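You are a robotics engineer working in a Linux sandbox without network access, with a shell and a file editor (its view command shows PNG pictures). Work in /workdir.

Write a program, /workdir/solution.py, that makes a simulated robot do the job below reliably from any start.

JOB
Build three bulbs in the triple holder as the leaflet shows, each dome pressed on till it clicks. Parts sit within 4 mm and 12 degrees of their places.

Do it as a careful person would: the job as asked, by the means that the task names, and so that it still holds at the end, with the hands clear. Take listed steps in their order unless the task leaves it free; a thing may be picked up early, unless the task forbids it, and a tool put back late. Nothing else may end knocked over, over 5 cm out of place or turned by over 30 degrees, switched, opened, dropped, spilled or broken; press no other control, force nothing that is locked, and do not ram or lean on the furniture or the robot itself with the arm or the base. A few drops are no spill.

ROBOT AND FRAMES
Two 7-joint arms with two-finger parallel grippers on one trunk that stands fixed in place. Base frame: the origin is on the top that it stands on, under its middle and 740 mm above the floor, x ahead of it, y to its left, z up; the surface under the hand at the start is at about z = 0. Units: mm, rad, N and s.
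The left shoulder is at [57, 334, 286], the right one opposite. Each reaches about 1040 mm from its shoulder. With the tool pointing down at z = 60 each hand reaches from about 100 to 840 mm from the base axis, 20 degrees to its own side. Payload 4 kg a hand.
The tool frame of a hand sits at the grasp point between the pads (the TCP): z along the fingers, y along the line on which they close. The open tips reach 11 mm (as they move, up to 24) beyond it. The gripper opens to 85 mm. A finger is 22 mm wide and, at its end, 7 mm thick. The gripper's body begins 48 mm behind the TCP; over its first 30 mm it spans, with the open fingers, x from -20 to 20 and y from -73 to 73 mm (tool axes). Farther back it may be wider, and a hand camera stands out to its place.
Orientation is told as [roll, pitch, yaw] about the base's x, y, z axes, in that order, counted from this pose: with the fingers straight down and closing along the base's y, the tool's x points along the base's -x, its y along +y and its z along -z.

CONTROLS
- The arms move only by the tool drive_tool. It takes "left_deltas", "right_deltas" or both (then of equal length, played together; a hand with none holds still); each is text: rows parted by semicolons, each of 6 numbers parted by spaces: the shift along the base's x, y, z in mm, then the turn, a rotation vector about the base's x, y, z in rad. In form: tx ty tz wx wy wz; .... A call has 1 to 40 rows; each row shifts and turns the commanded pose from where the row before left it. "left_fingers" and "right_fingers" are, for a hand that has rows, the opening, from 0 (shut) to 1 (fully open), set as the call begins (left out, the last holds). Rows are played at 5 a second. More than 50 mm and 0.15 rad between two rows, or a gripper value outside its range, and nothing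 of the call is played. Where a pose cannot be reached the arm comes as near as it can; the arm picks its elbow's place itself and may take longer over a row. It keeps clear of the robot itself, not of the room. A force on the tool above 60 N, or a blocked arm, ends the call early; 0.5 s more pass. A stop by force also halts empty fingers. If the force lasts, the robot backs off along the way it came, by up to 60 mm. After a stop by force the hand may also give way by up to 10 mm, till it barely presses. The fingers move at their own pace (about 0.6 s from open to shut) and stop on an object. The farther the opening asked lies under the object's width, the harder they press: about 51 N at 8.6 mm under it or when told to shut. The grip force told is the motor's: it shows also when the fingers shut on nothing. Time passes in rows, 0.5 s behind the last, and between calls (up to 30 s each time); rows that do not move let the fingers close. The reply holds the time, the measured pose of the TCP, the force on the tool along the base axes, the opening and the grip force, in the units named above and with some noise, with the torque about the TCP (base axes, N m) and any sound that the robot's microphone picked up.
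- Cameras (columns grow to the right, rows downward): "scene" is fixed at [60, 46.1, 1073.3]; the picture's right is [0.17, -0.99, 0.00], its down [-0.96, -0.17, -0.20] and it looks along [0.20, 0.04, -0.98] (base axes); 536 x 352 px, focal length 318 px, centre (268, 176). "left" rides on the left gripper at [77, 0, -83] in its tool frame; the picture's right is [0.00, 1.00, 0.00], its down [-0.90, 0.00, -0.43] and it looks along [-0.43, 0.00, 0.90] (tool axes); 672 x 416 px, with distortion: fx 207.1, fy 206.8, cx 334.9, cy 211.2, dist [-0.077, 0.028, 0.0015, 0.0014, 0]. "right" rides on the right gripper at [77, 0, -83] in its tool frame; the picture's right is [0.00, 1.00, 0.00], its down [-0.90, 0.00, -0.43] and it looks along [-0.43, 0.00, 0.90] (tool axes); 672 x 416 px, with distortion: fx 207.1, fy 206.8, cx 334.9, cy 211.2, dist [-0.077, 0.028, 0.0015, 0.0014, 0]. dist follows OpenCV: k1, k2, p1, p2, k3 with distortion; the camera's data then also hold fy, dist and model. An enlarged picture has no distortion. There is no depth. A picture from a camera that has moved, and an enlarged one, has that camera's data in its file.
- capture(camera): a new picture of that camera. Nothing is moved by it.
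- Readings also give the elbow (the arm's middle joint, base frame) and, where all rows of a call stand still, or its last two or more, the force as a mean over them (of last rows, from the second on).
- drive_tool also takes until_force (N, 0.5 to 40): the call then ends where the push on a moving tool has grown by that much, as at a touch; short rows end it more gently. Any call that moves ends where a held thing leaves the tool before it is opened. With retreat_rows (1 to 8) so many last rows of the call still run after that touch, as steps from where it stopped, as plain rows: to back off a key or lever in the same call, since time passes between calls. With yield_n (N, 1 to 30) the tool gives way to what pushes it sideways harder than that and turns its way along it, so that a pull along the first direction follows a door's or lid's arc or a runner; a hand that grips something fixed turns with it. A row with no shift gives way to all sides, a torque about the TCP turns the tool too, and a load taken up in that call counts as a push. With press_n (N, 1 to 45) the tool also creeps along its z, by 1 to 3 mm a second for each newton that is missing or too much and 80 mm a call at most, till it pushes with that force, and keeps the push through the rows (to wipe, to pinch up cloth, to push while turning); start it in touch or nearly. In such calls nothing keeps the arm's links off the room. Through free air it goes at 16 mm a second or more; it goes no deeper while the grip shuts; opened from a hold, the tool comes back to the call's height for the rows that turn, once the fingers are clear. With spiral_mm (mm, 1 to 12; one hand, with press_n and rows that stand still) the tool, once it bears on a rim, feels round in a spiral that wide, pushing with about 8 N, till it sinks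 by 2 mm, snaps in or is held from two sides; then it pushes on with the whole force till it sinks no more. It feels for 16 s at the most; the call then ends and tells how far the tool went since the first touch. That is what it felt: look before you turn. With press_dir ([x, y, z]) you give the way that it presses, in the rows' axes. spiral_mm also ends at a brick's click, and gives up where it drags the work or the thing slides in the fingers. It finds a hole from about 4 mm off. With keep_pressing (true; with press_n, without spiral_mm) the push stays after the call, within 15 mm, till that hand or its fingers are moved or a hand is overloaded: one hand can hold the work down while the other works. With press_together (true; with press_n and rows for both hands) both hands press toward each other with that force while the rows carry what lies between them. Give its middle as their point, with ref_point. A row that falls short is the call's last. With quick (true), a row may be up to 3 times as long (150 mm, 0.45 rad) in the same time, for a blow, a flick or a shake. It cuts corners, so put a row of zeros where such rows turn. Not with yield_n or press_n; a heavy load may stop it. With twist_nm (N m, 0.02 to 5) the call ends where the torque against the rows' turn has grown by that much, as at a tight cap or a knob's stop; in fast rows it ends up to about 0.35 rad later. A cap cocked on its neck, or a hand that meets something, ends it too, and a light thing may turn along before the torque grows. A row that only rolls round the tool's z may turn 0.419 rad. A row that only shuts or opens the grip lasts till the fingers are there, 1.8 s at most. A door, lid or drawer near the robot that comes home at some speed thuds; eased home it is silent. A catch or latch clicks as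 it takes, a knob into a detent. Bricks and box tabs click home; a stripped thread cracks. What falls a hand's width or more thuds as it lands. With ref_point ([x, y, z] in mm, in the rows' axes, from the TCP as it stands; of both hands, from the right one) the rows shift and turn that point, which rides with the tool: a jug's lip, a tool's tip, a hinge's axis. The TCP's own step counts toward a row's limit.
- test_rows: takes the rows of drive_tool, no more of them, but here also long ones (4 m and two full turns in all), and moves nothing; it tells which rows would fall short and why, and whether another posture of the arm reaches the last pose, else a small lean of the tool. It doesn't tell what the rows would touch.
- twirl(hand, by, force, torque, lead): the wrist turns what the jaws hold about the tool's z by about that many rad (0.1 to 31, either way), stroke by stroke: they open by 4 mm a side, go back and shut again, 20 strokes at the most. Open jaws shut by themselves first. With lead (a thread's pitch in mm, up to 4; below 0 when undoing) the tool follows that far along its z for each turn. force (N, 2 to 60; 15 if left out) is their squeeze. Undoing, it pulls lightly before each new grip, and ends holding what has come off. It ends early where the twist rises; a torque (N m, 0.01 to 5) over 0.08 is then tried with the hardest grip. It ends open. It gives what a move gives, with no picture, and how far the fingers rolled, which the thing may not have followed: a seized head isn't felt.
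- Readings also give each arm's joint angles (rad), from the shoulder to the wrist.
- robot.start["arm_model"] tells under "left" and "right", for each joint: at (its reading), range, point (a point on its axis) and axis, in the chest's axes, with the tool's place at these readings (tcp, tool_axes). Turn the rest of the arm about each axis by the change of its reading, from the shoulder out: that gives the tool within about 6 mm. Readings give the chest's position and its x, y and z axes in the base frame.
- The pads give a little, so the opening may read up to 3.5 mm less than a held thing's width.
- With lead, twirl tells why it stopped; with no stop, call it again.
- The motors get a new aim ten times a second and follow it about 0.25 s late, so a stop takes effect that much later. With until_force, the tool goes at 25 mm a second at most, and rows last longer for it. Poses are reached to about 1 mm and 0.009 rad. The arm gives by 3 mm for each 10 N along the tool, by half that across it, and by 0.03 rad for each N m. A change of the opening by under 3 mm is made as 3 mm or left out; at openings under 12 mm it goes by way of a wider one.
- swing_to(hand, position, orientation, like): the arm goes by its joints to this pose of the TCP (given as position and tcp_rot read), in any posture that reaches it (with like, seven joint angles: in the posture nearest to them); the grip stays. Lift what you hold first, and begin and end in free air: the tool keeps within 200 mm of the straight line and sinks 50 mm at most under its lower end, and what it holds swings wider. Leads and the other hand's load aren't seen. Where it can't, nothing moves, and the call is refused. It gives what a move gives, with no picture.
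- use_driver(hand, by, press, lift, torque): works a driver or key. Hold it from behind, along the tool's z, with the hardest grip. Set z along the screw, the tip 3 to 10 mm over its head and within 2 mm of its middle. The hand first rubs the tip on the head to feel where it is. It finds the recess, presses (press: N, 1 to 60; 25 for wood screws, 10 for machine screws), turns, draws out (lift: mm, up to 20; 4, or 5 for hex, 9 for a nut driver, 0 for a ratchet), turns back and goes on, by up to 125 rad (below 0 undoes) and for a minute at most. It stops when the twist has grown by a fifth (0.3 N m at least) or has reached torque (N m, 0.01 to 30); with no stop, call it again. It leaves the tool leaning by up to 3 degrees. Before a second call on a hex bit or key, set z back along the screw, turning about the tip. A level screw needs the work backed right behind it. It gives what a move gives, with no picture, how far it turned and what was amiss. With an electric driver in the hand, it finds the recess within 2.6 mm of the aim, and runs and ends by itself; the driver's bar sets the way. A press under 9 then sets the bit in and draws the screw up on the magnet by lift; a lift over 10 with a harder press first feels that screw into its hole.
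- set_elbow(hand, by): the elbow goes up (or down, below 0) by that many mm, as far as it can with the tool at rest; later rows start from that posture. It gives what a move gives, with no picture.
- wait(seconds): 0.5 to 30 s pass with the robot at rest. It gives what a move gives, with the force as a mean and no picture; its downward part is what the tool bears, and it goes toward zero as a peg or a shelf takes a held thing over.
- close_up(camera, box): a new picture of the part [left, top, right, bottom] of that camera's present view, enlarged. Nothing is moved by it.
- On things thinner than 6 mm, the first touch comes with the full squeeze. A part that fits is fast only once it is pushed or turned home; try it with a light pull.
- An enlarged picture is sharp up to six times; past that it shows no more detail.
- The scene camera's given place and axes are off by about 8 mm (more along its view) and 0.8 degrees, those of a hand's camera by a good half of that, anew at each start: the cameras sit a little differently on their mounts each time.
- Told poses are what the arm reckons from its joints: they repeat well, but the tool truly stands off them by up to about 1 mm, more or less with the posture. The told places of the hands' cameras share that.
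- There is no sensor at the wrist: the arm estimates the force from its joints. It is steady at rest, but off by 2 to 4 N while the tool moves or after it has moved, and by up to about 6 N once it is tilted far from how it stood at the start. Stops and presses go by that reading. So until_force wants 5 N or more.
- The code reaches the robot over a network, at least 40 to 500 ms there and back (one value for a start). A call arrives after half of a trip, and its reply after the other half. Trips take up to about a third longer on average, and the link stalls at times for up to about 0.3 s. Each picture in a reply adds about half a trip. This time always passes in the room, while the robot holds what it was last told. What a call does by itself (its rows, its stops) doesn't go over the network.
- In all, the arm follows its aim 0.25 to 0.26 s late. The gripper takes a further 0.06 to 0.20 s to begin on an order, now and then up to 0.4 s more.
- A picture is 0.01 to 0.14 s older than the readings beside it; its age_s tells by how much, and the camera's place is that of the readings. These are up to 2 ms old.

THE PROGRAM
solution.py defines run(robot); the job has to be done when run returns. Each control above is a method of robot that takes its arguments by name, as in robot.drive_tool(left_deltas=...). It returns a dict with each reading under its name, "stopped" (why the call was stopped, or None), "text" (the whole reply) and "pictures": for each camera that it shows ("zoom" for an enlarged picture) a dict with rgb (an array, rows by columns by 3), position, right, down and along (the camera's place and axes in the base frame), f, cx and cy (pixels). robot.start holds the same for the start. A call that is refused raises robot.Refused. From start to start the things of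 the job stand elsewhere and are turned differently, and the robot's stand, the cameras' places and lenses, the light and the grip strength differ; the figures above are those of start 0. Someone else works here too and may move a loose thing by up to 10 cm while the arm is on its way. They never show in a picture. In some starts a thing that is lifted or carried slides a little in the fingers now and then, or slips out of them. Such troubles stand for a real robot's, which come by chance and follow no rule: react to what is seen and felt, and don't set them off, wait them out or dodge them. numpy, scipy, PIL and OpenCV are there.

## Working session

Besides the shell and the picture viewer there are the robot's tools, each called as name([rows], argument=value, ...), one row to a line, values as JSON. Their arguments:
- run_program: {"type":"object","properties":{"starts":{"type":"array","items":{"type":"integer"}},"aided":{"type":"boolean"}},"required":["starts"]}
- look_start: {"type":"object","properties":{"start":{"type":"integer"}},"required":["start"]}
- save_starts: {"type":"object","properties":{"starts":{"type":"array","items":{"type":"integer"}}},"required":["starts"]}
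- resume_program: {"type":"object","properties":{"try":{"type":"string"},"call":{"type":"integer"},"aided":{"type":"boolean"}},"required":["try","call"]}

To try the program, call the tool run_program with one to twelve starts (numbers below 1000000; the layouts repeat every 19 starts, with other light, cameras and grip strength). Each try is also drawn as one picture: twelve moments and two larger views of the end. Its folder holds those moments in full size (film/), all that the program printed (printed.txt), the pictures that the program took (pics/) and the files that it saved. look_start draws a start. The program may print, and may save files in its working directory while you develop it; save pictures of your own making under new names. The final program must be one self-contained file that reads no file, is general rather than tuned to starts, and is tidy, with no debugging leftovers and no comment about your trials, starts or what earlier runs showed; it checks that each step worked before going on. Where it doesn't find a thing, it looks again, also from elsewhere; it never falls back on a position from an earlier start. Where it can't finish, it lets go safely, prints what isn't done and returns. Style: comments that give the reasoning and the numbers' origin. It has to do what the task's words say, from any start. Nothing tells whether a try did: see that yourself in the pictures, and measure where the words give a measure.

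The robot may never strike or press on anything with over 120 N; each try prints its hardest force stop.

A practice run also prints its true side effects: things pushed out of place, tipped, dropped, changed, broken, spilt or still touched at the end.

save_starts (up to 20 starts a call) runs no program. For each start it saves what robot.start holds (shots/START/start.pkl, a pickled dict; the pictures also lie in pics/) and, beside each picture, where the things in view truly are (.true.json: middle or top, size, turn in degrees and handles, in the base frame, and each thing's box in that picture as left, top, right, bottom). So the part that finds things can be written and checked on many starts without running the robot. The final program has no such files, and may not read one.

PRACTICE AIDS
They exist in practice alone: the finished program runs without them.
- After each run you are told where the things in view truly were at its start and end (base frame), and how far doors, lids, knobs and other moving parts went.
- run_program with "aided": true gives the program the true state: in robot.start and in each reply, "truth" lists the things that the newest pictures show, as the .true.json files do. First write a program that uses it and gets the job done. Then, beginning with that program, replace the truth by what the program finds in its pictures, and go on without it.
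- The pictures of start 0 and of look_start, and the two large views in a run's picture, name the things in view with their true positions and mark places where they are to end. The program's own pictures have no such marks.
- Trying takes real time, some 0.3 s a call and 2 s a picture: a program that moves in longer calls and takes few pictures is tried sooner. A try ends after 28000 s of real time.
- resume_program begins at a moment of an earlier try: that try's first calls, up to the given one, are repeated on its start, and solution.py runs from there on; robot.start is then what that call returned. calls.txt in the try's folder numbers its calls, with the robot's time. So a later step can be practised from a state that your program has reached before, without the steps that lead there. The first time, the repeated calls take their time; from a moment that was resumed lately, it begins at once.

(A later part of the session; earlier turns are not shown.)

```bash
cd /workdir && ls && wc -l src/* && cat build.sh
```

```text
build.sh
dev
pics
runs
shots
solution.py
src
start0
tmp
  131 src/a_geom.py
  132 src/b_view.py
  129 src/c_fit.py
  361 src/c_parts.py
  219 src/d_room.py
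  385 src/e_arm.py
  618 src/f_job.py
 1975 total
#!/bin/bash
# dev build: ./build.sh [extra dev files]; final build: ./build.sh final
cd /workdir
if [ "$1" = final ]; then cat src/[a-z]_*.py > solution.py; else cat src/[a-z]_*.py dev/dbg.py "$@" > solution.py; fi
python -c "import ast;ast.parse(open('solution.py').read())" && python -m pyflakes solution.py 2>/dev/null | head
```

```bash
cd /workdir && cat src/a_geom.py src/b_view.py src/c_fit.py
```

```text
"""Build three LED bulbs in the triple holder, in the leaflet's order.

The hand cameras map the bench and are calibrated on the holder. Then the three housings,
the three drivers, the three diode plates and the three domes go in, one by one: look at the
part, take it, measure it in the hand together with its seat, lower it till it touches, let
go and look at the result. Each dome is pressed on its crown till the click is heard.

Units are mm, rad and N. A pose is a 4 x 4 matrix in the base frame unless stated otherwise.
"""
import itertools
from collections import Counter, namedtuple
from dataclasses import dataclass
from functools import cached_property

import cv2
import numpy as np
from scipy.ndimage import gaussian_filter1d, map_coordinates
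from scipy.spatial.transform import Rotation

DEG = np.pi / 180


class Trouble(Exception):
    """A step did not go as planned; the job looks again and tries anew."""


# ---------------------------------------------------------------------------------------------
# Geometry
# ---------------------------------------------------------------------------------------------

def shift(x=0.0, y=0.0, z=0.0):
    pose = np.eye(4)
    pose[:3, 3] = x, y, z
    return pose


def turn(x=0.0, y=0.0, z=0.0):
    """The pose that turns by a rotation vector."""
    pose = np.eye(4)
    pose[:3, :3] = cv2.Rodrigues(np.array([x, y, z], float))[0]
    return pose


def turn_between(start, end):
    """The rotation vector, in base axes, that takes one pose's axes to the other's."""
    return Rotation.from_matrix(end[:3, :3] @ start[:3, :3].T).as_rotvec()


def apply(pose, points):
    return np.asarray(points, float) @ pose[:3, :3].T + pose[:3, 3]


def wrap(angle, period=2 * np.pi):
    return (angle + period / 2) % period - period / 2


def bearing(vector):
    return np.arctan2(vector[1], vector[0])


def apart(a, b):
    """The distance between two points as seen from above."""
    return np.hypot(a[0] - b[0], a[1] - b[1])


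def ring(radius, z, count=32):
    angles = np.arange(count) * 2 * np.pi / count
    return np.c_[radius * np.cos(angles), radius * np.sin(angles), np.full(count, float(z))]


def lathe(*profile):
    """The points of a round body, from (radius, z) pairs."""
    return np.vstack([ring(radius, z) for radius, z in profile])


def frame(x0, x1, y0, y1, z):
    """The corners of a level rectangle and the middles of its sides."""
    x, y = (x0 + x1) / 2, (y0 + y1) / 2
    return np.c_[[x0, x, x1, x1, x1, x, x0, x0], [y0, y0, y0, y, y1, y1, y1, y], np.full(8, z)]


def block(half_x, half_y, *heights):
    return np.vstack([frame(-half_x, half_x, -half_y, half_y, float(z)) for z in heights])


def loft(first, last, count):
    """Loops of points, evenly spaced from one loop to another."""
    return np.vstack([first + (last - first) * t for t in np.linspace(0, 1, count)])


# ---------------------------------------------------------------------------------------------
# The hand
# ---------------------------------------------------------------------------------------------

FULL_GAP = 85.0
CAMERA = np.array([77.0, 0.0, -83.0])   # in the tool frame
DOWN = np.diag([1.0, -1.0, -1.0, 1.0])  # fingers down, camera toward the base's x


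def tool_pose(point, heading, lean=0.0):
    """The tool at a point, its camera toward `heading`, its body leaning from the camera."""
    return shift(*point) @ turn(z=heading) @ turn(y=-lean) @ DOWN


def tip_reach(gap):
    """How far the fingertips stand beyond the TCP: they swing on links of 57 mm."""
    return np.sqrt(57.15 ** 2 - (gap / 2 - 5.35) ** 2) - 32.4


def finger_pieces(gap):
    """The fingers and the palm as convex pieces, in the tool frame."""
    tip, pad = tip_reach(gap), gap / 2
    # A finger is 22 x 7 at its end, 14 thick from 7 behind it, and 38 long; its links then
    # spread out to the knuckles.
    end, back, root = (frame(-11, 11, pad, pad + thick, tip - behind)
                       for thick, behind in ((7, 0), (14, 7), (15, 38)))
    finger = np.vstack([end, loft(back, root, 4)])
    links = loft(frame(-14, 14, pad, pad + 26, tip - 40), frame(-20, 20, 10, 76, -75), 4)
    links = np.vstack([links, frame(-20, 20, 10, 76, -105)])
    palm = loft(frame(-25, 25, -35, 35, -48), frame(-38, 38, -38, 38, -110), 4)
    return [finger, links, finger * [1, -1, 1], links * [1, -1, 1], palm]


def hand_points(gap):
    """Points all over the hand, its camera and the wrist, in the tool frame."""
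    wrist = loft(ring(47, -115, 12), ring(47, -355, 12), 9)
    camera = loft(frame(55, 104, -24, 24, -62), frame(40, 104, -24, 24, -125), 4)
    housing = loft(frame(30, 80, -48, 48, -150), frame(30, 80, -48, 48, -195), 2)
    return np.vstack(finger_pieces(gap) + [wrist, camera, housing])


# ---------------------------------------------------------------------------------------------
# Pictures
# ---------------------------------------------------------------------------------------------

TABLE_HUE = np.array([0.36, -0.11])  # log(G/R) and log(R/B) of the green top in neutral light


def hues(rgb):
    """log(G/R) and log(R/B): unlike brightness they stay put in the hand's shadow."""
    logs = np.log(rgb + 5)
    return np.stack([logs[..., 1] - logs[..., 0], logs[..., 0] - logs[..., 2]], -1)


def colour_cast(picture):
    """A camera's colour cast, from how it shows the green top."""
    rgb = cv2.GaussianBlur(picture["rgb"].astype(np.float32), (0, 0), 1)
    hue = hues(rgb)
    green = (hue[..., 0] > 0.22) & (rgb[..., 1] > 50)
    return np.median(hue[green], 0) - TABLE_HUE if green.sum() > 2000 else np.zeros(2)


def ramp(value, low, high):
    return np.clip((value - low) / (high - low), 0, 1)


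def sample(field, uv):
    return map_coordinates(field, [uv[..., 1], uv[..., 0]], order=1, mode="nearest")


class View:
    """A picture of a hand camera, with its colours sorted and the robot masked out."""

    def __init__(self, picture, arm):
        self.picture, self.arm, self.tool = picture, arm, arm.pose
        self.rgb = picture["rgb"].astype(np.float32)
        smooth = cv2.GaussianBlur(self.rgb, (0, 0), 0.7)
        hue = hues(smooth) - arm.cast
        green, warm = hue[..., 0], hue[..., 1]
        self.light = smooth.mean(-1)
        # Each ramp lies midway between two materials, as (green, warm): white (0, 0.05),
        # top (0.36, -0.11), wood (-0.25, 0.6), yellow (-0.15, 1.4), red (-1.0, 1.2).
        self.green = ramp(green, 0.10, 0.26) * ramp(self.light, 12, 24)
        self.wood = ramp(warm, 0.25, 0.45) * ramp(-green, 0.05, 0.15)
        self.white = (ramp(green, 0.28, 0.08) * ramp(warm, 0.5, 0.2) * ramp(-green, 0.25, 0.1)
                      * ramp(self.light, 25, 55))
        # Wood in deep shadow is as warm as yellow is, so the darker a pixel, the more it must show.
        self.yellow = ramp(green + warm - 9 / (self.light + 1), 0.3, 0.65) * ramp(green, 0.3, 0.15)
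        self.red = ramp(-green, 0.2, 0.6)
        # Bright for wood, dark for the top and the sockets, and linear, so edges stay in place.
        self.ruddy = (self.rgb[..., 0] - 0.6 * self.rgb[..., 1]) / 40
        self.fingers = self.cover([apply(self.tool, piece) for piece in finger_pieces(arm.gap)], grow=2)
        self.robot = self.fingers | self.cover(arm.link.robot_pieces(arm), grow=2)

    @cached_property
    def cheeks(self):
        """The yellow, filled in over the grey core that parts a driver's two cheeks."""
        middle = self.hit(np.array(self.light.shape[::-1]) / 2, 30)
        width = max(int(9 * self.scale(middle)) | 1, 3)
        joined = cv2.morphologyEx((self.yellow > 0.3).astype(np.uint8), cv2.MORPH_CLOSE, np.ones((width, width)))
        filled = np.zeros(joined.shape, np.float32)
        for contour in cv2.findContours(joined, cv2.RETR_EXTERNAL, cv2.CHAIN_APPROX_SIMPLE)[0]:
            left, top, across, down = cv2.boundingRect(contour)
            if max(across, down) < 4 * width:
                peak = self.yellow[top:top + down, left:left + across].max()
                cv2.fillConvexPoly(filled, cv2.convexHull(contour), float(peak))
        return filled

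    def camera(self, fix=None):
        """The camera's place and axes; `fix` is its shift and turn on the mount."""
        fix = self.arm.fix if fix is None else fix
        axes = np.array([self.picture[name] for name in ("right", "down", "along")])
        return self.picture["position"] + fix[:3] @ axes, turn(*fix[3:6])[:3, :3] @ axes

    def depth(self, points):
        place, axes = self.camera()
        return (np.asarray(points, float) - place) @ axes[2]

    def scale(self, point):
        """Pixels to the millimetre at a point."""
        return self.picture["f"] / max(self.depth(point), 20)

    def pixels(self, points, fix=None):
        picture = self.picture
        place, axes = self.camera(fix)
        local = (np.asarray(points, float) - place) @ axes.T
        # Points beside or behind the lens are kept far outside the picture, on their side.
        depth = np.maximum(local[..., 2], np.hypot(local[..., 0], local[..., 1]) / 3 + 1e-6)
        x, y = local[..., 0] / depth, local[..., 1] / depth
        if "dist" in picture:
            k1, k2, p1, p2, _ = picture["dist"]
            r2 = x * x + y * y
            gain = 1 + k1 * r2 + k2 * r2 * r2
            x, y = (x * gain + 2 * p1 * x * y + p2 * (r2 + 2 * x * x),
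                    y * gain + 2 * p2 * x * y + p1 * (r2 + 2 * y * y))
        # The centre is counted from the picture's corner, array indices from a pixel's middle.
        return np.stack([picture["f"] * x + picture["cx"] - 0.5,
                         picture.get("fy", picture["f"]) * y + picture["cy"] - 0.5], -1)

    def hit(self, uv, z):
        """Where the ray through a pixel meets the level z."""
        picture = self.picture
        lens = np.array([[picture["f"], 0, picture["cx"] - 0.5],
                         [0, picture.get("fy", picture["f"]), picture["cy"] - 0.5], [0, 0, 1]])
        flat = cv2.undistortPoints(np.array([[uv]], float), lens,
                                   np.asarray(picture.get("dist", np.zeros(5)), float))[0, 0]
        place, axes = self.camera()
        ray = np.r_[flat, 1] @ axes
        return place + ray * (z - place[2]) / min(ray[2], -1e-3)

    def steepness(self, points):
        """The cosine of the angle between the sight line to a point and the vertical."""
        sight = self.camera()[0] - np.asarray(points, float)
        return sight[..., 2] / np.linalg.norm(sight, axis=-1)

    def cover(self, pieces, grow=0):
        """The mask of the pixels that these convex pieces take up."""
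        mask = np.zeros(self.light.shape, np.uint8)
        for piece in pieces:
            front = piece[self.depth(piece) > 5]
            if len(front) > 2:
                cv2.fillConvexPoly(mask, cv2.convexHull(self.pixels(front).round().astype(np.int32)), 1)
        return cv2.dilate(mask, np.ones((2 * grow + 1,) * 2, np.uint8)) > 0

    def shows(self, uv, hidden=None):
        """Which of these pixels lie in the picture and are not masked."""
        height, width = self.light.shape
        u, v = uv[..., 0].round().astype(int), uv[..., 1].round().astype(int)
        within = (u > 1) & (u < width - 2) & (v > 1) & (v < height - 2)
        hidden = self.robot if hidden is None else hidden
        return within & ~hidden[v.clip(0, height - 1), u.clip(0, width - 1)]


# ---------------------------------------------------------------------------------------------
# Fitting outlines to pictures
# ---------------------------------------------------------------------------------------------

# The outline of a convex set of points. Crossing it outward, the view's `field` falls (sign 1)
# or rises (-1); without a field any step in colour will do. It does not show behind the pieces
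# in `behind`, nor outside the piece `within`.
Edge = namedtuple("Edge", "points field sign behind within", defaults=(None, 1, (), None))


def hull_of(uv):
    """Indices of the convex hull, in the order that puts its outside on the right."""
    return cv2.convexHull(uv.astype(np.float32), returnPoints=False)[:, 0]


def depth_inside(piece_uv, uv):
    """How many pixels each of `uv` lies inside the hull of `piece_uv`."""
    corners = piece_uv[hull_of(piece_uv)]
    sides = np.roll(corners, -1, 0) - corners
    inward = np.c_[-sides[:, 1], sides[:, 0]] / np.maximum(np.hypot(*sides.T), 1e-9)[:, None]
    return (uv @ inward.T - (corners * inward).sum(1)).min(1)


def trace(edge, project, count=64):
    """Points evenly spread over the part of an outline that the thing itself does not hide,
    with their outward normals in the picture."""
    uv = project(edge.points)
    loop = hull_of(uv)
    loop = np.r_[loop, loop[0]]
    sides = np.diff(uv[loop], axis=0)
    lengths = np.maximum(np.hypot(*sides.T), 1e-9)
    ends = np.cumsum(lengths)
    along = (np.arange(count) + 0.5) / count * ends[-1]
    side = np.searchsorted(ends, along)
    rest = ((ends[side] - along) / lengths[side])[:, None]
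    points = edge.points[loop[side]] * rest + edge.points[loop[side + 1]] * (1 - rest)
    normals = np.c_[sides[side, 1], -sides[side, 0]] / lengths[side, None]
    keep = np.ones(count, bool)
    for piece in edge.behind:
        keep &= depth_inside(project(piece), project(points)) < -1.5
    if edge.within is not None:
        keep &= depth_inside(project(edge.within), project(points)) > 2
    return points[keep], normals[keep]


def find_steps(view, edge, uv, normals, reach):
    """Search along the normals for the edge: how far out it lies, and whether it was found."""
    offsets = np.arange(-reach - 2, reach + 2.1, 0.5)
    places = uv[:, None] + offsets[:, None] * normals[:, None]

    def slope(field, blur):
        return 2 * gaussian_filter1d(sample(field, places), 2 * blur, axis=1, order=1, mode="nearest")

    # The step in colour tells just where an edge is; the field tells whether it is the right one.
    strength = np.sqrt(sum(slope(view.rgb[..., channel], 0.8) ** 2 for channel in range(3)))
    if edge.field:
        strength *= ramp(-edge.sign * slope(getattr(view, edge.field), 1.5), 0.02, 0.15)
    best = strength[:, 4:-4].argmax(1) + 4
    before, peak, after = (strength[np.arange(len(uv)), best + step] for step in (-1, 0, 1))
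    between = 0.25 * (before - after) / np.minimum(before - 2 * peak + after, -1e-6)
    return offsets[best] + between.clip(-0.5, 0.5), (peak > 2.5) & (peak >= before) & (peak >= after)


def fit(views, edges, place, start, spread, reaches, hidden=None):
    """Fit parameters so that the edges lie on those in the pictures.

    `place(x)` gives the thing's pose and the camera's fix (None to leave it); `spread` tells how
    far each parameter may be from its start. The search narrows through `reaches` (mm).
    Returns the parameters and the share of the outline in view that was found.
    """
    start, spread = np.array(start, float), np.array(spread, float)
    x, share = start.copy(), 0.0

    def projector(view, x):
        pose, fix = place(x)
        return lambda points: view.pixels(apply(pose, points), fix)

    for reach in reaches:
        marks, in_view = [], 0
        for view in views:
            project = projector(view, x)
            for edge in edges:
                points, normals = trace(edge, project)
                shown = view.shows(project(points), hidden(view) if hidden else None)
                if shown.sum() < 3:
                    continue
                points, normals, uv = points[shown], normals[shown], project(points[shown])
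                scale = view.scale(apply(place(x)[0], points.mean(0)))
                offsets, found = find_steps(view, edge, uv, normals, max(reach * scale, 1.5))
                marks.append((view, points[found], normals[found],
                              (uv + offsets[:, None] * normals)[found], scale))
                in_view += len(points)
        if sum(len(mark[1]) for mark in marks) < 8:
            return x, 0.0

        def misses(x):
            """In pixels."""
            return np.concatenate([((projector(view, x)(points) - found) * normals).sum(1)
                                   for view, points, normals, found, _ in marks])

        scales = np.concatenate([np.full(len(mark[1]), mark[4]) for mark in marks])
        # An edge is good to 0.4 pixels and the shapes to 0.15 mm; neighbouring marks share
        # their error, so four count as one.
        noise = np.hypot(0.4, 0.15 * scales)
        tolerance = np.maximum(2 * noise, reach * scales / 2)
        for _ in range(4):
            miss = misses(x)
            slopes = np.stack([(misses(x + step) - miss) / 1e-4 for step in np.eye(len(x)) * 1e-4], 1)
            weights = 1 / (1 + (miss / tolerance) ** 2) ** 2 / (4 * noise ** 2)
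            x = x - np.linalg.solve((slopes.T * weights) @ slopes + np.diag(spread ** -2),
                                    (slopes.T * weights) @ miss + (x - start) / spread ** 2)
        share = (np.abs(misses(x)) < 3 * noise).sum() / in_view
    return x, share


def contrast(view, edge, pose, shifts, hidden):
    """For each shift in the picture, how well an outline parts its field from the rest."""
    def project(points):
        return view.pixels(apply(pose, points))

    points, normals = trace(edge, project, 40)
    uv = project(points) + shifts[:, None]
    step = normals * max(1.2, 1.1 * view.scale(pose[:3, 3]))
    field, shown = getattr(view, edge.field), view.shows(uv, hidden)
    # An outline that is mostly hidden proves little.
    return (((sample(field, uv - step) - sample(field, uv + step)) * shown).sum(1)
            / np.maximum(shown.sum(1), 28))
```

```bash
cd /workdir && cat src/c_parts.py
```

```text
# ---------------------------------------------------------------------------------------------
# The parts
# ---------------------------------------------------------------------------------------------

# Shapes as measured on the parts, each from the middle of its foot when upright. A housing's
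# pins and its pocket's long side lie along its x, and so does a driver's long side.
HOUSING_CAP = lathe((11, 0), (11, 20))
HOUSING_NECK = lathe((12.2, 20), (17, 36))
HOUSING_CUP = lathe((17, 36), (27.1, 57.5), (27.1, 64))
HOUSING_LIP = lathe((23.5, 64), (23.3, 70.3))
HOUSING_RIM = lathe((27.15, 58.8), (27.15, 64), (23.2, 70.3))
HOUSING_SHELL = np.vstack([ring(11.5, 20), HOUSING_RIM])
HOUSING_BODY = np.vstack([HOUSING_CAP, HOUSING_CUP, ring(22, 47), ring(23.3, 70.3)])
HOUSING_SIDES = [Edge(HOUSING_CAP, behind=[HOUSING_NECK, HOUSING_CUP]),
                 Edge(HOUSING_NECK, behind=[HOUSING_CAP, HOUSING_CUP]),
                 Edge(HOUSING_CUP, "white", behind=[HOUSING_NECK, HOUSING_LIP]),
                 Edge(HOUSING_LIP, "white", behind=[HOUSING_CUP])]
BORE = ring(18.5, 66)
POCKET = [Edge(block(8.75, 5.77, 39.5), within=BORE), Edge(block(12.3, 9.6, 44.6), within=BORE)]
DRIVER_BLOCK = block(7, 5.08, 25.3, 36.8)  # two yellow cheeks
DRIVER_CORE = block(7.3, 3, 28.2, 38)
DRIVER_WAIST = block(4.5, 5, 9, 26)
DRIVER_FOOT = block(6.3, 4.9, 0.8, 8)
PLATE_DISC = lathe((21, 0), (21, 2))
PLATE_FACE = ring(20.9, 2.6)  # the disc's upper edge is sharper than its lower one
PLATE_POST = lathe((6.1, 2.6), (6.1, 16), (5.3, 16.6))
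PLATE_TIP = ring(4.45, 16.7)
DOME_SHELL = lathe((27, 0), *((27 * np.cos(a), 9.5 + 23 * np.sin(a)) for a in np.arange(0, 90, 9) * DEG))


@dataclass(eq=False)
class Kind:
    name: str
    body: np.ndarray
    edge: Edge       # the outline by which it is found
    belly: float     # the height of that outline's middle
    rests: tuple     # the turns in which it can lie on the top, upright first
    rights: tuple    # tilts in degrees from which it falls back upright
    marks: list      # the outlines that show while it is held
    pinch: float     # the height at which the pads take it
    bite: float      # how far the fingertips go on below that
    width: float     # between the pads
    grip: float      # the opening to ask for
    keyed: bool      # whether its turn matters in the holder
    home: float      # the height of its foot when it rests in the bulb
    seat: float      # the same when it is let go
    top: float       # the height of the bulb with this part in


HOUSING = Kind("housing", HOUSING_BODY, Edge(HOUSING_SHELL, "white"), belly=58,
               rests=(turn(), turn(y=74 * DEG), turn(y=np.pi)), rights=(0,),
               marks=[Edge(HOUSING_RIM), Edge(BORE, within=ring(22, 70.3)),
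                      Edge(HOUSING_CAP, behind=[HOUSING_SHELL])],
               pinch=61, bite=13.5, width=54, grip=0, keyed=True, home=24, seat=24, top=94.5)
# A driver is held by its very end: fingers that go deep into a housing wedge in it. It is let
# go with its foot 3.5 mm inside the pocket and 8.5 mm inside the funnel, and drops home.
DRIVER = Kind("driver", block(8, 5, 0, 13, 26, 38), Edge(DRIVER_BLOCK, "cheeks"), belly=32,
              rests=(turn(), turn(x=np.pi / 2), turn(y=np.pi / 2)), rights=(0,),
              marks=[Edge(DRIVER_CORE), Edge(DRIVER_BLOCK, "cheeks", behind=[DRIVER_CORE]),
                     Edge(DRIVER_FOOT, "red", behind=[DRIVER_WAIST, DRIVER_BLOCK])],
              pinch=33, bite=3.75, width=10, grip=0, keyed=True, home=50, seat=60, top=94.5)
PLATE = Kind("diode plate", np.vstack([PLATE_DISC, PLATE_POST]),
             Edge(PLATE_FACE, "white", behind=[lathe((5, 3), (5, 15))]), belly=2,
             rests=(turn(), turn(y=137 * DEG), turn(y=np.pi)), rights=(0, 30, 55),
             marks=[Edge(PLATE_FACE, behind=[PLATE_POST]), Edge(PLATE_POST), Edge(PLATE_TIP)],
             pinch=14, bite=9.75, width=12, grip=0, keyed=False, home=90, seat=90, top=106)
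# A dome is thin: it gets about two thirds of the full grip.
DOME = Kind("dome", DOME_SHELL, Edge(DOME_SHELL, "white"), belly=11,
            rests=(turn(), turn(y=np.pi)), rights=(0, 30, 50), marks=[Edge(DOME_SHELL)],
            pinch=10, bite=7, width=54, grip=48.5, keyed=False, home=88.5, seat=90, top=121)
KINDS = (HOUSING, DRIVER, PLATE, DOME)


class Part:
    """A loose part, where it was last seen."""

    def __init__(self, kind, pose, score=1.0):
        self.kind, self.pose = kind, pose
        self.score = score      # how well it matched the picture
        self.trust = 0.0        # the same, weighed by how good the view was
        self.oriented = kind is not HOUSING  # a housing's turn shows only from above
        self.tries = 0          # how often the hand has set out for it
        self.lean = 0.0         # of the hand that took it
        self.gap = None         # between the pads, for as long as they hold it firmly

    @property
    def middle(self):
        return apply(self.pose, [0, 0, self.kind.belly])

    @property
    def points(self):
        return apply(self.pose, self.kind.body)

    @property
    def upright(self):
        return self.pose[2, 2] > 0.97

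    @property
    def lying(self):
        """Neither upright nor on its head."""
        return abs(self.pose[2, 2]) < 0.97

    def solid(self):
        top = self.points[:, 2].max()
        if not self.lying:
            radius = np.hypot(self.kind.body[:, 0], self.kind.body[:, 1]).max()
            return Solid(*self.pose[:2, 3], 0, 0, 0, radius, top)
        (x, y), (length, width), angle = cv2.minAreaRect(self.points[:, :2].astype(np.float32))
        return Solid(x, y, angle * DEG, length / 2, width / 2, 0, top)

    def gone_from(self, view):
        """Whether a picture shows the bare top where the part should be, or shows its place so
        well that it would be found there anew."""
        steepness = view.steepness(self.middle)
        if steepness > 0.95 and view.scale(self.middle) > 2 and view.shows(view.pixels(self.points)).all():
            return True
        uv = view.pixels(self.middle + np.vstack([ring(2, 0, 4), ring(6, 0, 6)]))
        return steepness > 0.5 and view.shows(uv).all() and sample(view.green, uv).min() > 0.7

    def headings(self):
        """The hand's headings to try; the first meets the part squarely."""
        along = self.pose[:2, 2] if self.lying else self.pose[:2, 0]
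        steps = np.arange(0, 360, 15) * DEG
        if self.kind is HOUSING and self.lying:
            # Taken more askew than this, its cone would squirt out of the fingers.
            steps = steps[np.abs(np.sin(steps)) < 0.6]
        return bearing(along) + steps

    def askew(self, heading):
        """From 0 to 1, how far the pads would be from lying flat on the part's sides."""
        angle = heading - self.headings()[0]
        if self.kind is HOUSING and self.upright:
            # Its wall has twelve facets. Taken by their corners, it may roll by half a facet.
            return abs(np.cos(6 * angle)) * self.oriented
        return abs(np.sin(2 * angle)) if self.kind is DRIVER or not self.upright else 0

    def grasp(self, heading, lean=0.0):
        """The tool's pose for taking the part, and the part's width between the pads there."""
        kind, points = self.kind, self.points
        # An overturned plate has to be taken by its rim; a standing one by its post, over the disc.
        point = self.middle if kind is PLATE and not self.upright else apply(self.pose, [0, 0, kind.pinch])
        floor = points[:, 2].min() + (4 if kind is PLATE and self.upright else 1.5)
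        # The more a finger leans, the nearer to its lower corner it has to take a low thing.
        corner = 11 * np.clip(lean / (45 * DEG), -1, 1)
        # A lying housing is round where the pads end, so they reach further down its sides.
        bite = 18 if kind is HOUSING and self.lying else kind.bite
        point[2] = max(point[2] - bite, floor + (11 - abs(corner)) * abs(np.sin(lean)))
        x, y, z = apply(turn(z=-heading), points - point).T
        between = y[(np.abs(x) < 12) & (z > 0)]
        width = np.ptp(between)
        return (tool_pose(point, heading, lean) @ shift(corner, width / 2 - between.max(), -tip_reach(width)),
                width)

    def level(self):
        """For a part posed in the tool frame, the hand's lean that sets it upright."""
        return np.arctan2(self.pose[0, 2], -self.pose[2, 2])


def refine(view, kind, pose, hidden, reaches=(4, 2, 1)):
    """The pose of a part on the top, fitted in place and yaw, and the share of its outline found."""
    middle = shift(*apply(pose, [0, 0, kind.belly]))

    def place(x):
        return shift(x[0], x[1]) @ middle @ turn(z=x[2]) @ np.linalg.inv(middle) @ pose, None

    round_about = kind is not DRIVER and abs(pose[2, 2]) > 0.99
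    edges = HOUSING_SIDES if kind is HOUSING and not round_about else [kind.edge]
    x, share = fit([view], edges, place, [0, 0, 0], [6, 6, 1e-6 if round_about else 0.3],
                   reaches, lambda _: hidden)
    return place(x)[0], share


def is_there(view, part):
    """Whether a picture, from whatever side and in whatever shadow, has edges just where a part's are."""
    edges = HOUSING_SIDES if part.kind is HOUSING else [part.kind.edge]
    _, share = fit([view], [edge._replace(field=None) for edge in edges], lambda x: (shift(*x) @ part.pose, None),
                   [0, 0], [0.7, 0.7], (1.5, 1), lambda _: view.fingers)
    return share > 0.4


def turn_to_pocket(view, pose):
    """An upright housing's pose, turned as its pocket shows, or None where that is not clear."""
    offsets = np.linspace(-1.5, 1.5, 13) * view.scale(pose[:3, 3] + [0, 0, 42])
    shade = np.log(view.light + 5)

    def strength(yaw):
        def project(points):
            return view.pixels(apply(pose @ turn(z=yaw), points))

        total = 0.0
        for edge in POCKET:
            points, normals = trace(edge, project, 48)
            across = sample(shade, project(points)[:, None] + offsets[:, None] * normals[:, None])
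            # A sharp step counts, a shadow's slow one does not: hence the second difference.
            bends = np.abs(across[:, 4:] - 2 * across[:, 2:-2] + across[:, :-4])
            total += np.minimum(bends[:, 2:-2].max(1), 0.15).sum()
        return total

    yaws = np.arange(0, 180, 3) * DEG
    strengths = np.array([strength(yaw) for yaw in yaws])
    best = yaws[strengths.argmax()]
    if strengths.max() < 1.15 * strengths[np.abs(wrap(yaws - best, np.pi)) > 30 * DEG].max():
        return None
    x, _ = fit([view], POCKET, lambda x: (shift(x[0], x[1]) @ pose @ turn(z=x[2]), None),
               [0, 0, best], [0.5, 0.5, 0.05], (0.8, 0.6))
    return pose @ turn(z=x[2])


def measure_held(view, held):
    """A held part's pose in the tool frame, and the share of its outline found. Between the
    pads it can only slide, and tilt about the line on which they close."""
    pinch = shift(*apply(held.pose, [0, 0, held.kind.pinch]))

    def moved(x):
        return shift(*x[:3]) @ pinch @ turn(y=x[3]) @ np.linalg.inv(pinch) @ held.pose

    # A dome is thin, and the grip makes it oval.
    squeeze = np.diag([1, view.arm.gap / DOME.width if held.kind is DOME else 1, 1, 1])

    def best_fit(spread, tilts):
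        return max((fit([view], held.kind.marks, lambda x: (view.tool @ squeeze @ moved(x), None),
                        [across, 0, 0, tilt], spread, (3, 2, 1, 0.6), lambda _: view.fingers)
                    for across, tilt in itertools.product((0, -4, 4, -8, 8), tilts)),
                   key=lambda result: result[1] - 0.015 * np.abs(result[0] * [1, 1, 1, 30]).sum())

    # One picture tells depth and tilt poorly. They are better known from when the part was taken,
    # unless a change in them explains clearly more of the outline.
    x, share = best_fit([3, 1, 0.1, 0.002], [0])
    slid, slid_share = best_fit([3, 1, 3, 0.03], [0, -0.2, 0.2])
    return (moved(slid), slid_share) if slid_share > share + 0.08 else (moved(x), share)


def is_home(view, kind, axis):
    """Whether a picture from above shows a part in its place in the socket with this axis."""
    home = axis @ shift(z=kind.home)
    edges = kind.marks if kind is PLATE else [kind.edge]
    x, share = fit([view], edges, lambda x: (home @ shift(*x[:3]) @ turn(z=x[3]), None),
                   [0, 0, 0, 0], [1, 1, 2, 0.05], (2, 1, 0.6))
    if kind is PLATE and diodes(view, home) < 0.5:
        return False
    return share > 0.6 and np.hypot(x[0], x[1]) < 2.5 and abs(x[2]) < 2.5


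def is_empty(view, axis):
    """Whether a picture from above shows no white rim over the socket with this axis."""
    return sample(view.white, view.pixels(apply(axis, ring(24, HOUSING.top - 4)))).mean() < 0.25


def diodes(view, pose):
    """From 0 to 1, how clearly a plate's ring of yellow diodes shows."""
    uv = view.pixels(apply(pose, ring(15.5, 2, 48)))
    return ramp(np.percentile(sample(view.yellow + view.wood, uv), 80), 0.02, 0.2)


def inner_match(view, kind, pose):
    """From 0 to 1, how well what lies inside an outline suits that part lying that way."""
    def look(field, points):
        return sample(field, view.pixels(apply(pose, points)))

    if kind is DRIVER:
        # The red foot shows unless the yellow block is in front of it.
        foot = view.pixels(apply(pose, DRIVER_FOOT * [0.6, 0.6, 1]))
        open_ = depth_inside(view.pixels(apply(pose, DRIVER_BLOCK)), foot) < -1
        return 0.5 + 0.5 * ramp(sample(view.red, foot[open_]).mean(), 0.05, 0.4) if open_.mean() > 0.6 else 0.85
    bright = np.percentile(look(view.light, kind.edge.points * [0.8, 0.8, 1]), 80)
    if kind is PLATE:
        leds = diodes(view, pose)
        if pose[2, 2] < 0:
            return 0.85 * (1 - leds) * ramp(look(view.light, ring(8, 0)).min() / bright, 0.4, 0.7)
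        return max(leds, ramp(look(view.light, lathe((5, 10), (5, 15))).min() / bright, 0.75, 0.5))
    if kind is DOME:
        # A dome is plain, unless the edge of a shadow runs across it.
        plain = ramp(np.percentile(look(view.light, lathe((4, 16), (12, 16))), 10) / bright, 0.45, 0.7)
        return max(plain, 0.45) * (1.0 if pose[2, 2] > 0 else 0.85)
    if pose[2, 2] < 0:
        return 0.85 * ramp(np.percentile(look(view.white * view.light, ring(8, 0)), 30) / bright, 0.8, 0.5)
    if pose[2, 2] < 0.9:
        return 0.9
    return ramp(np.percentile(look(view.light, lathe((6, 68), (14, 68))), 20) / bright, 0.85, 0.65)


def identify(view, room, seed, kinds, hidden):
    """The part, of these kinds and however it lies, that best explains the picture at a pixel."""
    steps = np.arange(-3, 4)
    grid = np.stack(np.meshgrid(steps, steps), -1).reshape(-1, 2)
    # From afar a driver is a speck, and of the other parts only a lying housing looks different.
    coarse = view.scale(view.hit(seed, 20)) < 1.2
    if coarse and kinds == (DRIVER,):
        on_wood = room.ground(view.hit(seed, HOLDER[2]))
        return Part(DRIVER, shift(*view.hit(seed, DRIVER.belly) - [0, 0, DRIVER.belly]), 0.3 if on_wood else 0.6)
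    best = None
    for kind in kinds:
        for rest in kind.rests[:2 if kind is HOUSING else 1] if coarse else kind.rests:
            round_about = kind is not DRIVER and abs(rest[2, 2]) > 0.99
            belly = apply(rest, [0, 0, kind.belly])
            height = belly[2] - apply(rest, kind.body)[:, 2].min()
            height += room.ground(view.hit(seed, height + HOLDER[2]))

            def posed(uv, yaw):
                return shift(*view.hit(uv, height)) @ turn(z=yaw) @ shift(*-belly) @ rest

            shifts = grid * view.scale(view.hit(seed, height)) * (0.8 if kind is DRIVER else 2.0)
            guesses = []
            for yaw in [0.0] if round_about else np.arange(0, 360, 20) * DEG:
                scores = contrast(view, kind.edge, posed(seed, yaw), shifts, hidden)
                pose = posed(seed + shifts[scores.argmax()], yaw)
                guesses.append((scores.max() * (inner_match(view, kind, pose) if kind is DRIVER else 1), pose))
            score, pose = max(guesses, key=lambda guess: guess[0])
            if score < (0.12 if best is None else 0.4 * best.score):
                continue
            pose, _ = refine(view, kind, pose, hidden, (3, 1.5))
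            score = contrast(view, kind.edge, pose, np.zeros((1, 2)), hidden)[0] * inner_match(view, kind, pose)
            if best is None or score > best.score:
                best = Part(kind, pose, score)
    return best


def seeds(view, room, hidden):
    """Pixels that may be the middle of a part, with the kinds that it could be."""
    white = ((view.white > 0.5) & ~hidden).astype(np.uint8)
    # A post, a bore and the diodes are holes in the white.
    contours, _ = cv2.findContours(white, cv2.RETR_EXTERNAL, cv2.CHAIN_APPROX_SIMPLE)
    cv2.drawContours(white, contours, -1, 1, -1)
    radius = cv2.distanceTransform(white, cv2.DIST_L2, 5)
    taken = np.zeros_like(white)
    for _ in range(40):
        v, u = np.unravel_index(radius.argmax(), radius.shape)
        size = float(radius[v, u])
        if size < 2.5:
            break
        cv2.circle(radius, (int(u), int(v)), int(1.4 * size) + 1, 0, -1)
        if 8 < size / view.scale(view.hit((u, v), 20)) < 45:
            cv2.circle(taken, (int(u), int(v)), int(1.3 * size) + 1, 1, -1)
            yield np.array([u, v], float), (HOUSING, PLATE, DOME)
    # A faint yellow will do on the green, but not on wood; yellow within white is a plate's diodes.
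    wooden = view.cover([solid_points(board) for board in room.boards], grow=3)
    yellow = (view.cheeks > np.where(wooden, 0.85, 0.25)) & ~hidden & (taken & white == 0)
    _, _, stats, middles = cv2.connectedComponentsWithStats(yellow.astype(np.uint8))
    for area, middle in zip(stats[1:, cv2.CC_STAT_AREA], middles[1:]):
        if area > 3 and 30 < area / view.scale(view.hit(middle, 30)) ** 2 < 900:
            yield middle, (DRIVER,)


def scan(view, room):
    """All the loose parts that a picture shows."""
    hidden = view.robot | view.cover(room.fixture_pieces(), grow=2)
    found = []
    for seed, kinds in seeds(view, room, hidden):
        place = view.hit(seed, 20)
        if view.steepness(place) < 0.55 or room.inset(place) < 0:
            continue
        part = identify(view, room, seed, kinds, hidden)
        if part is None or part.score <= 0.3 or room.inset(part.middle) < 20:
            continue
        # A part that is half hidden is easily taken for another.
        if view.shows(view.pixels(apply(part.pose, part.kind.edge.points)), hidden).mean() > 0.7:
            part.trust = part.score * view.steepness(part.middle) ** 2 * np.sqrt(view.scale(part.middle))
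            found.append(part)
    return found
```

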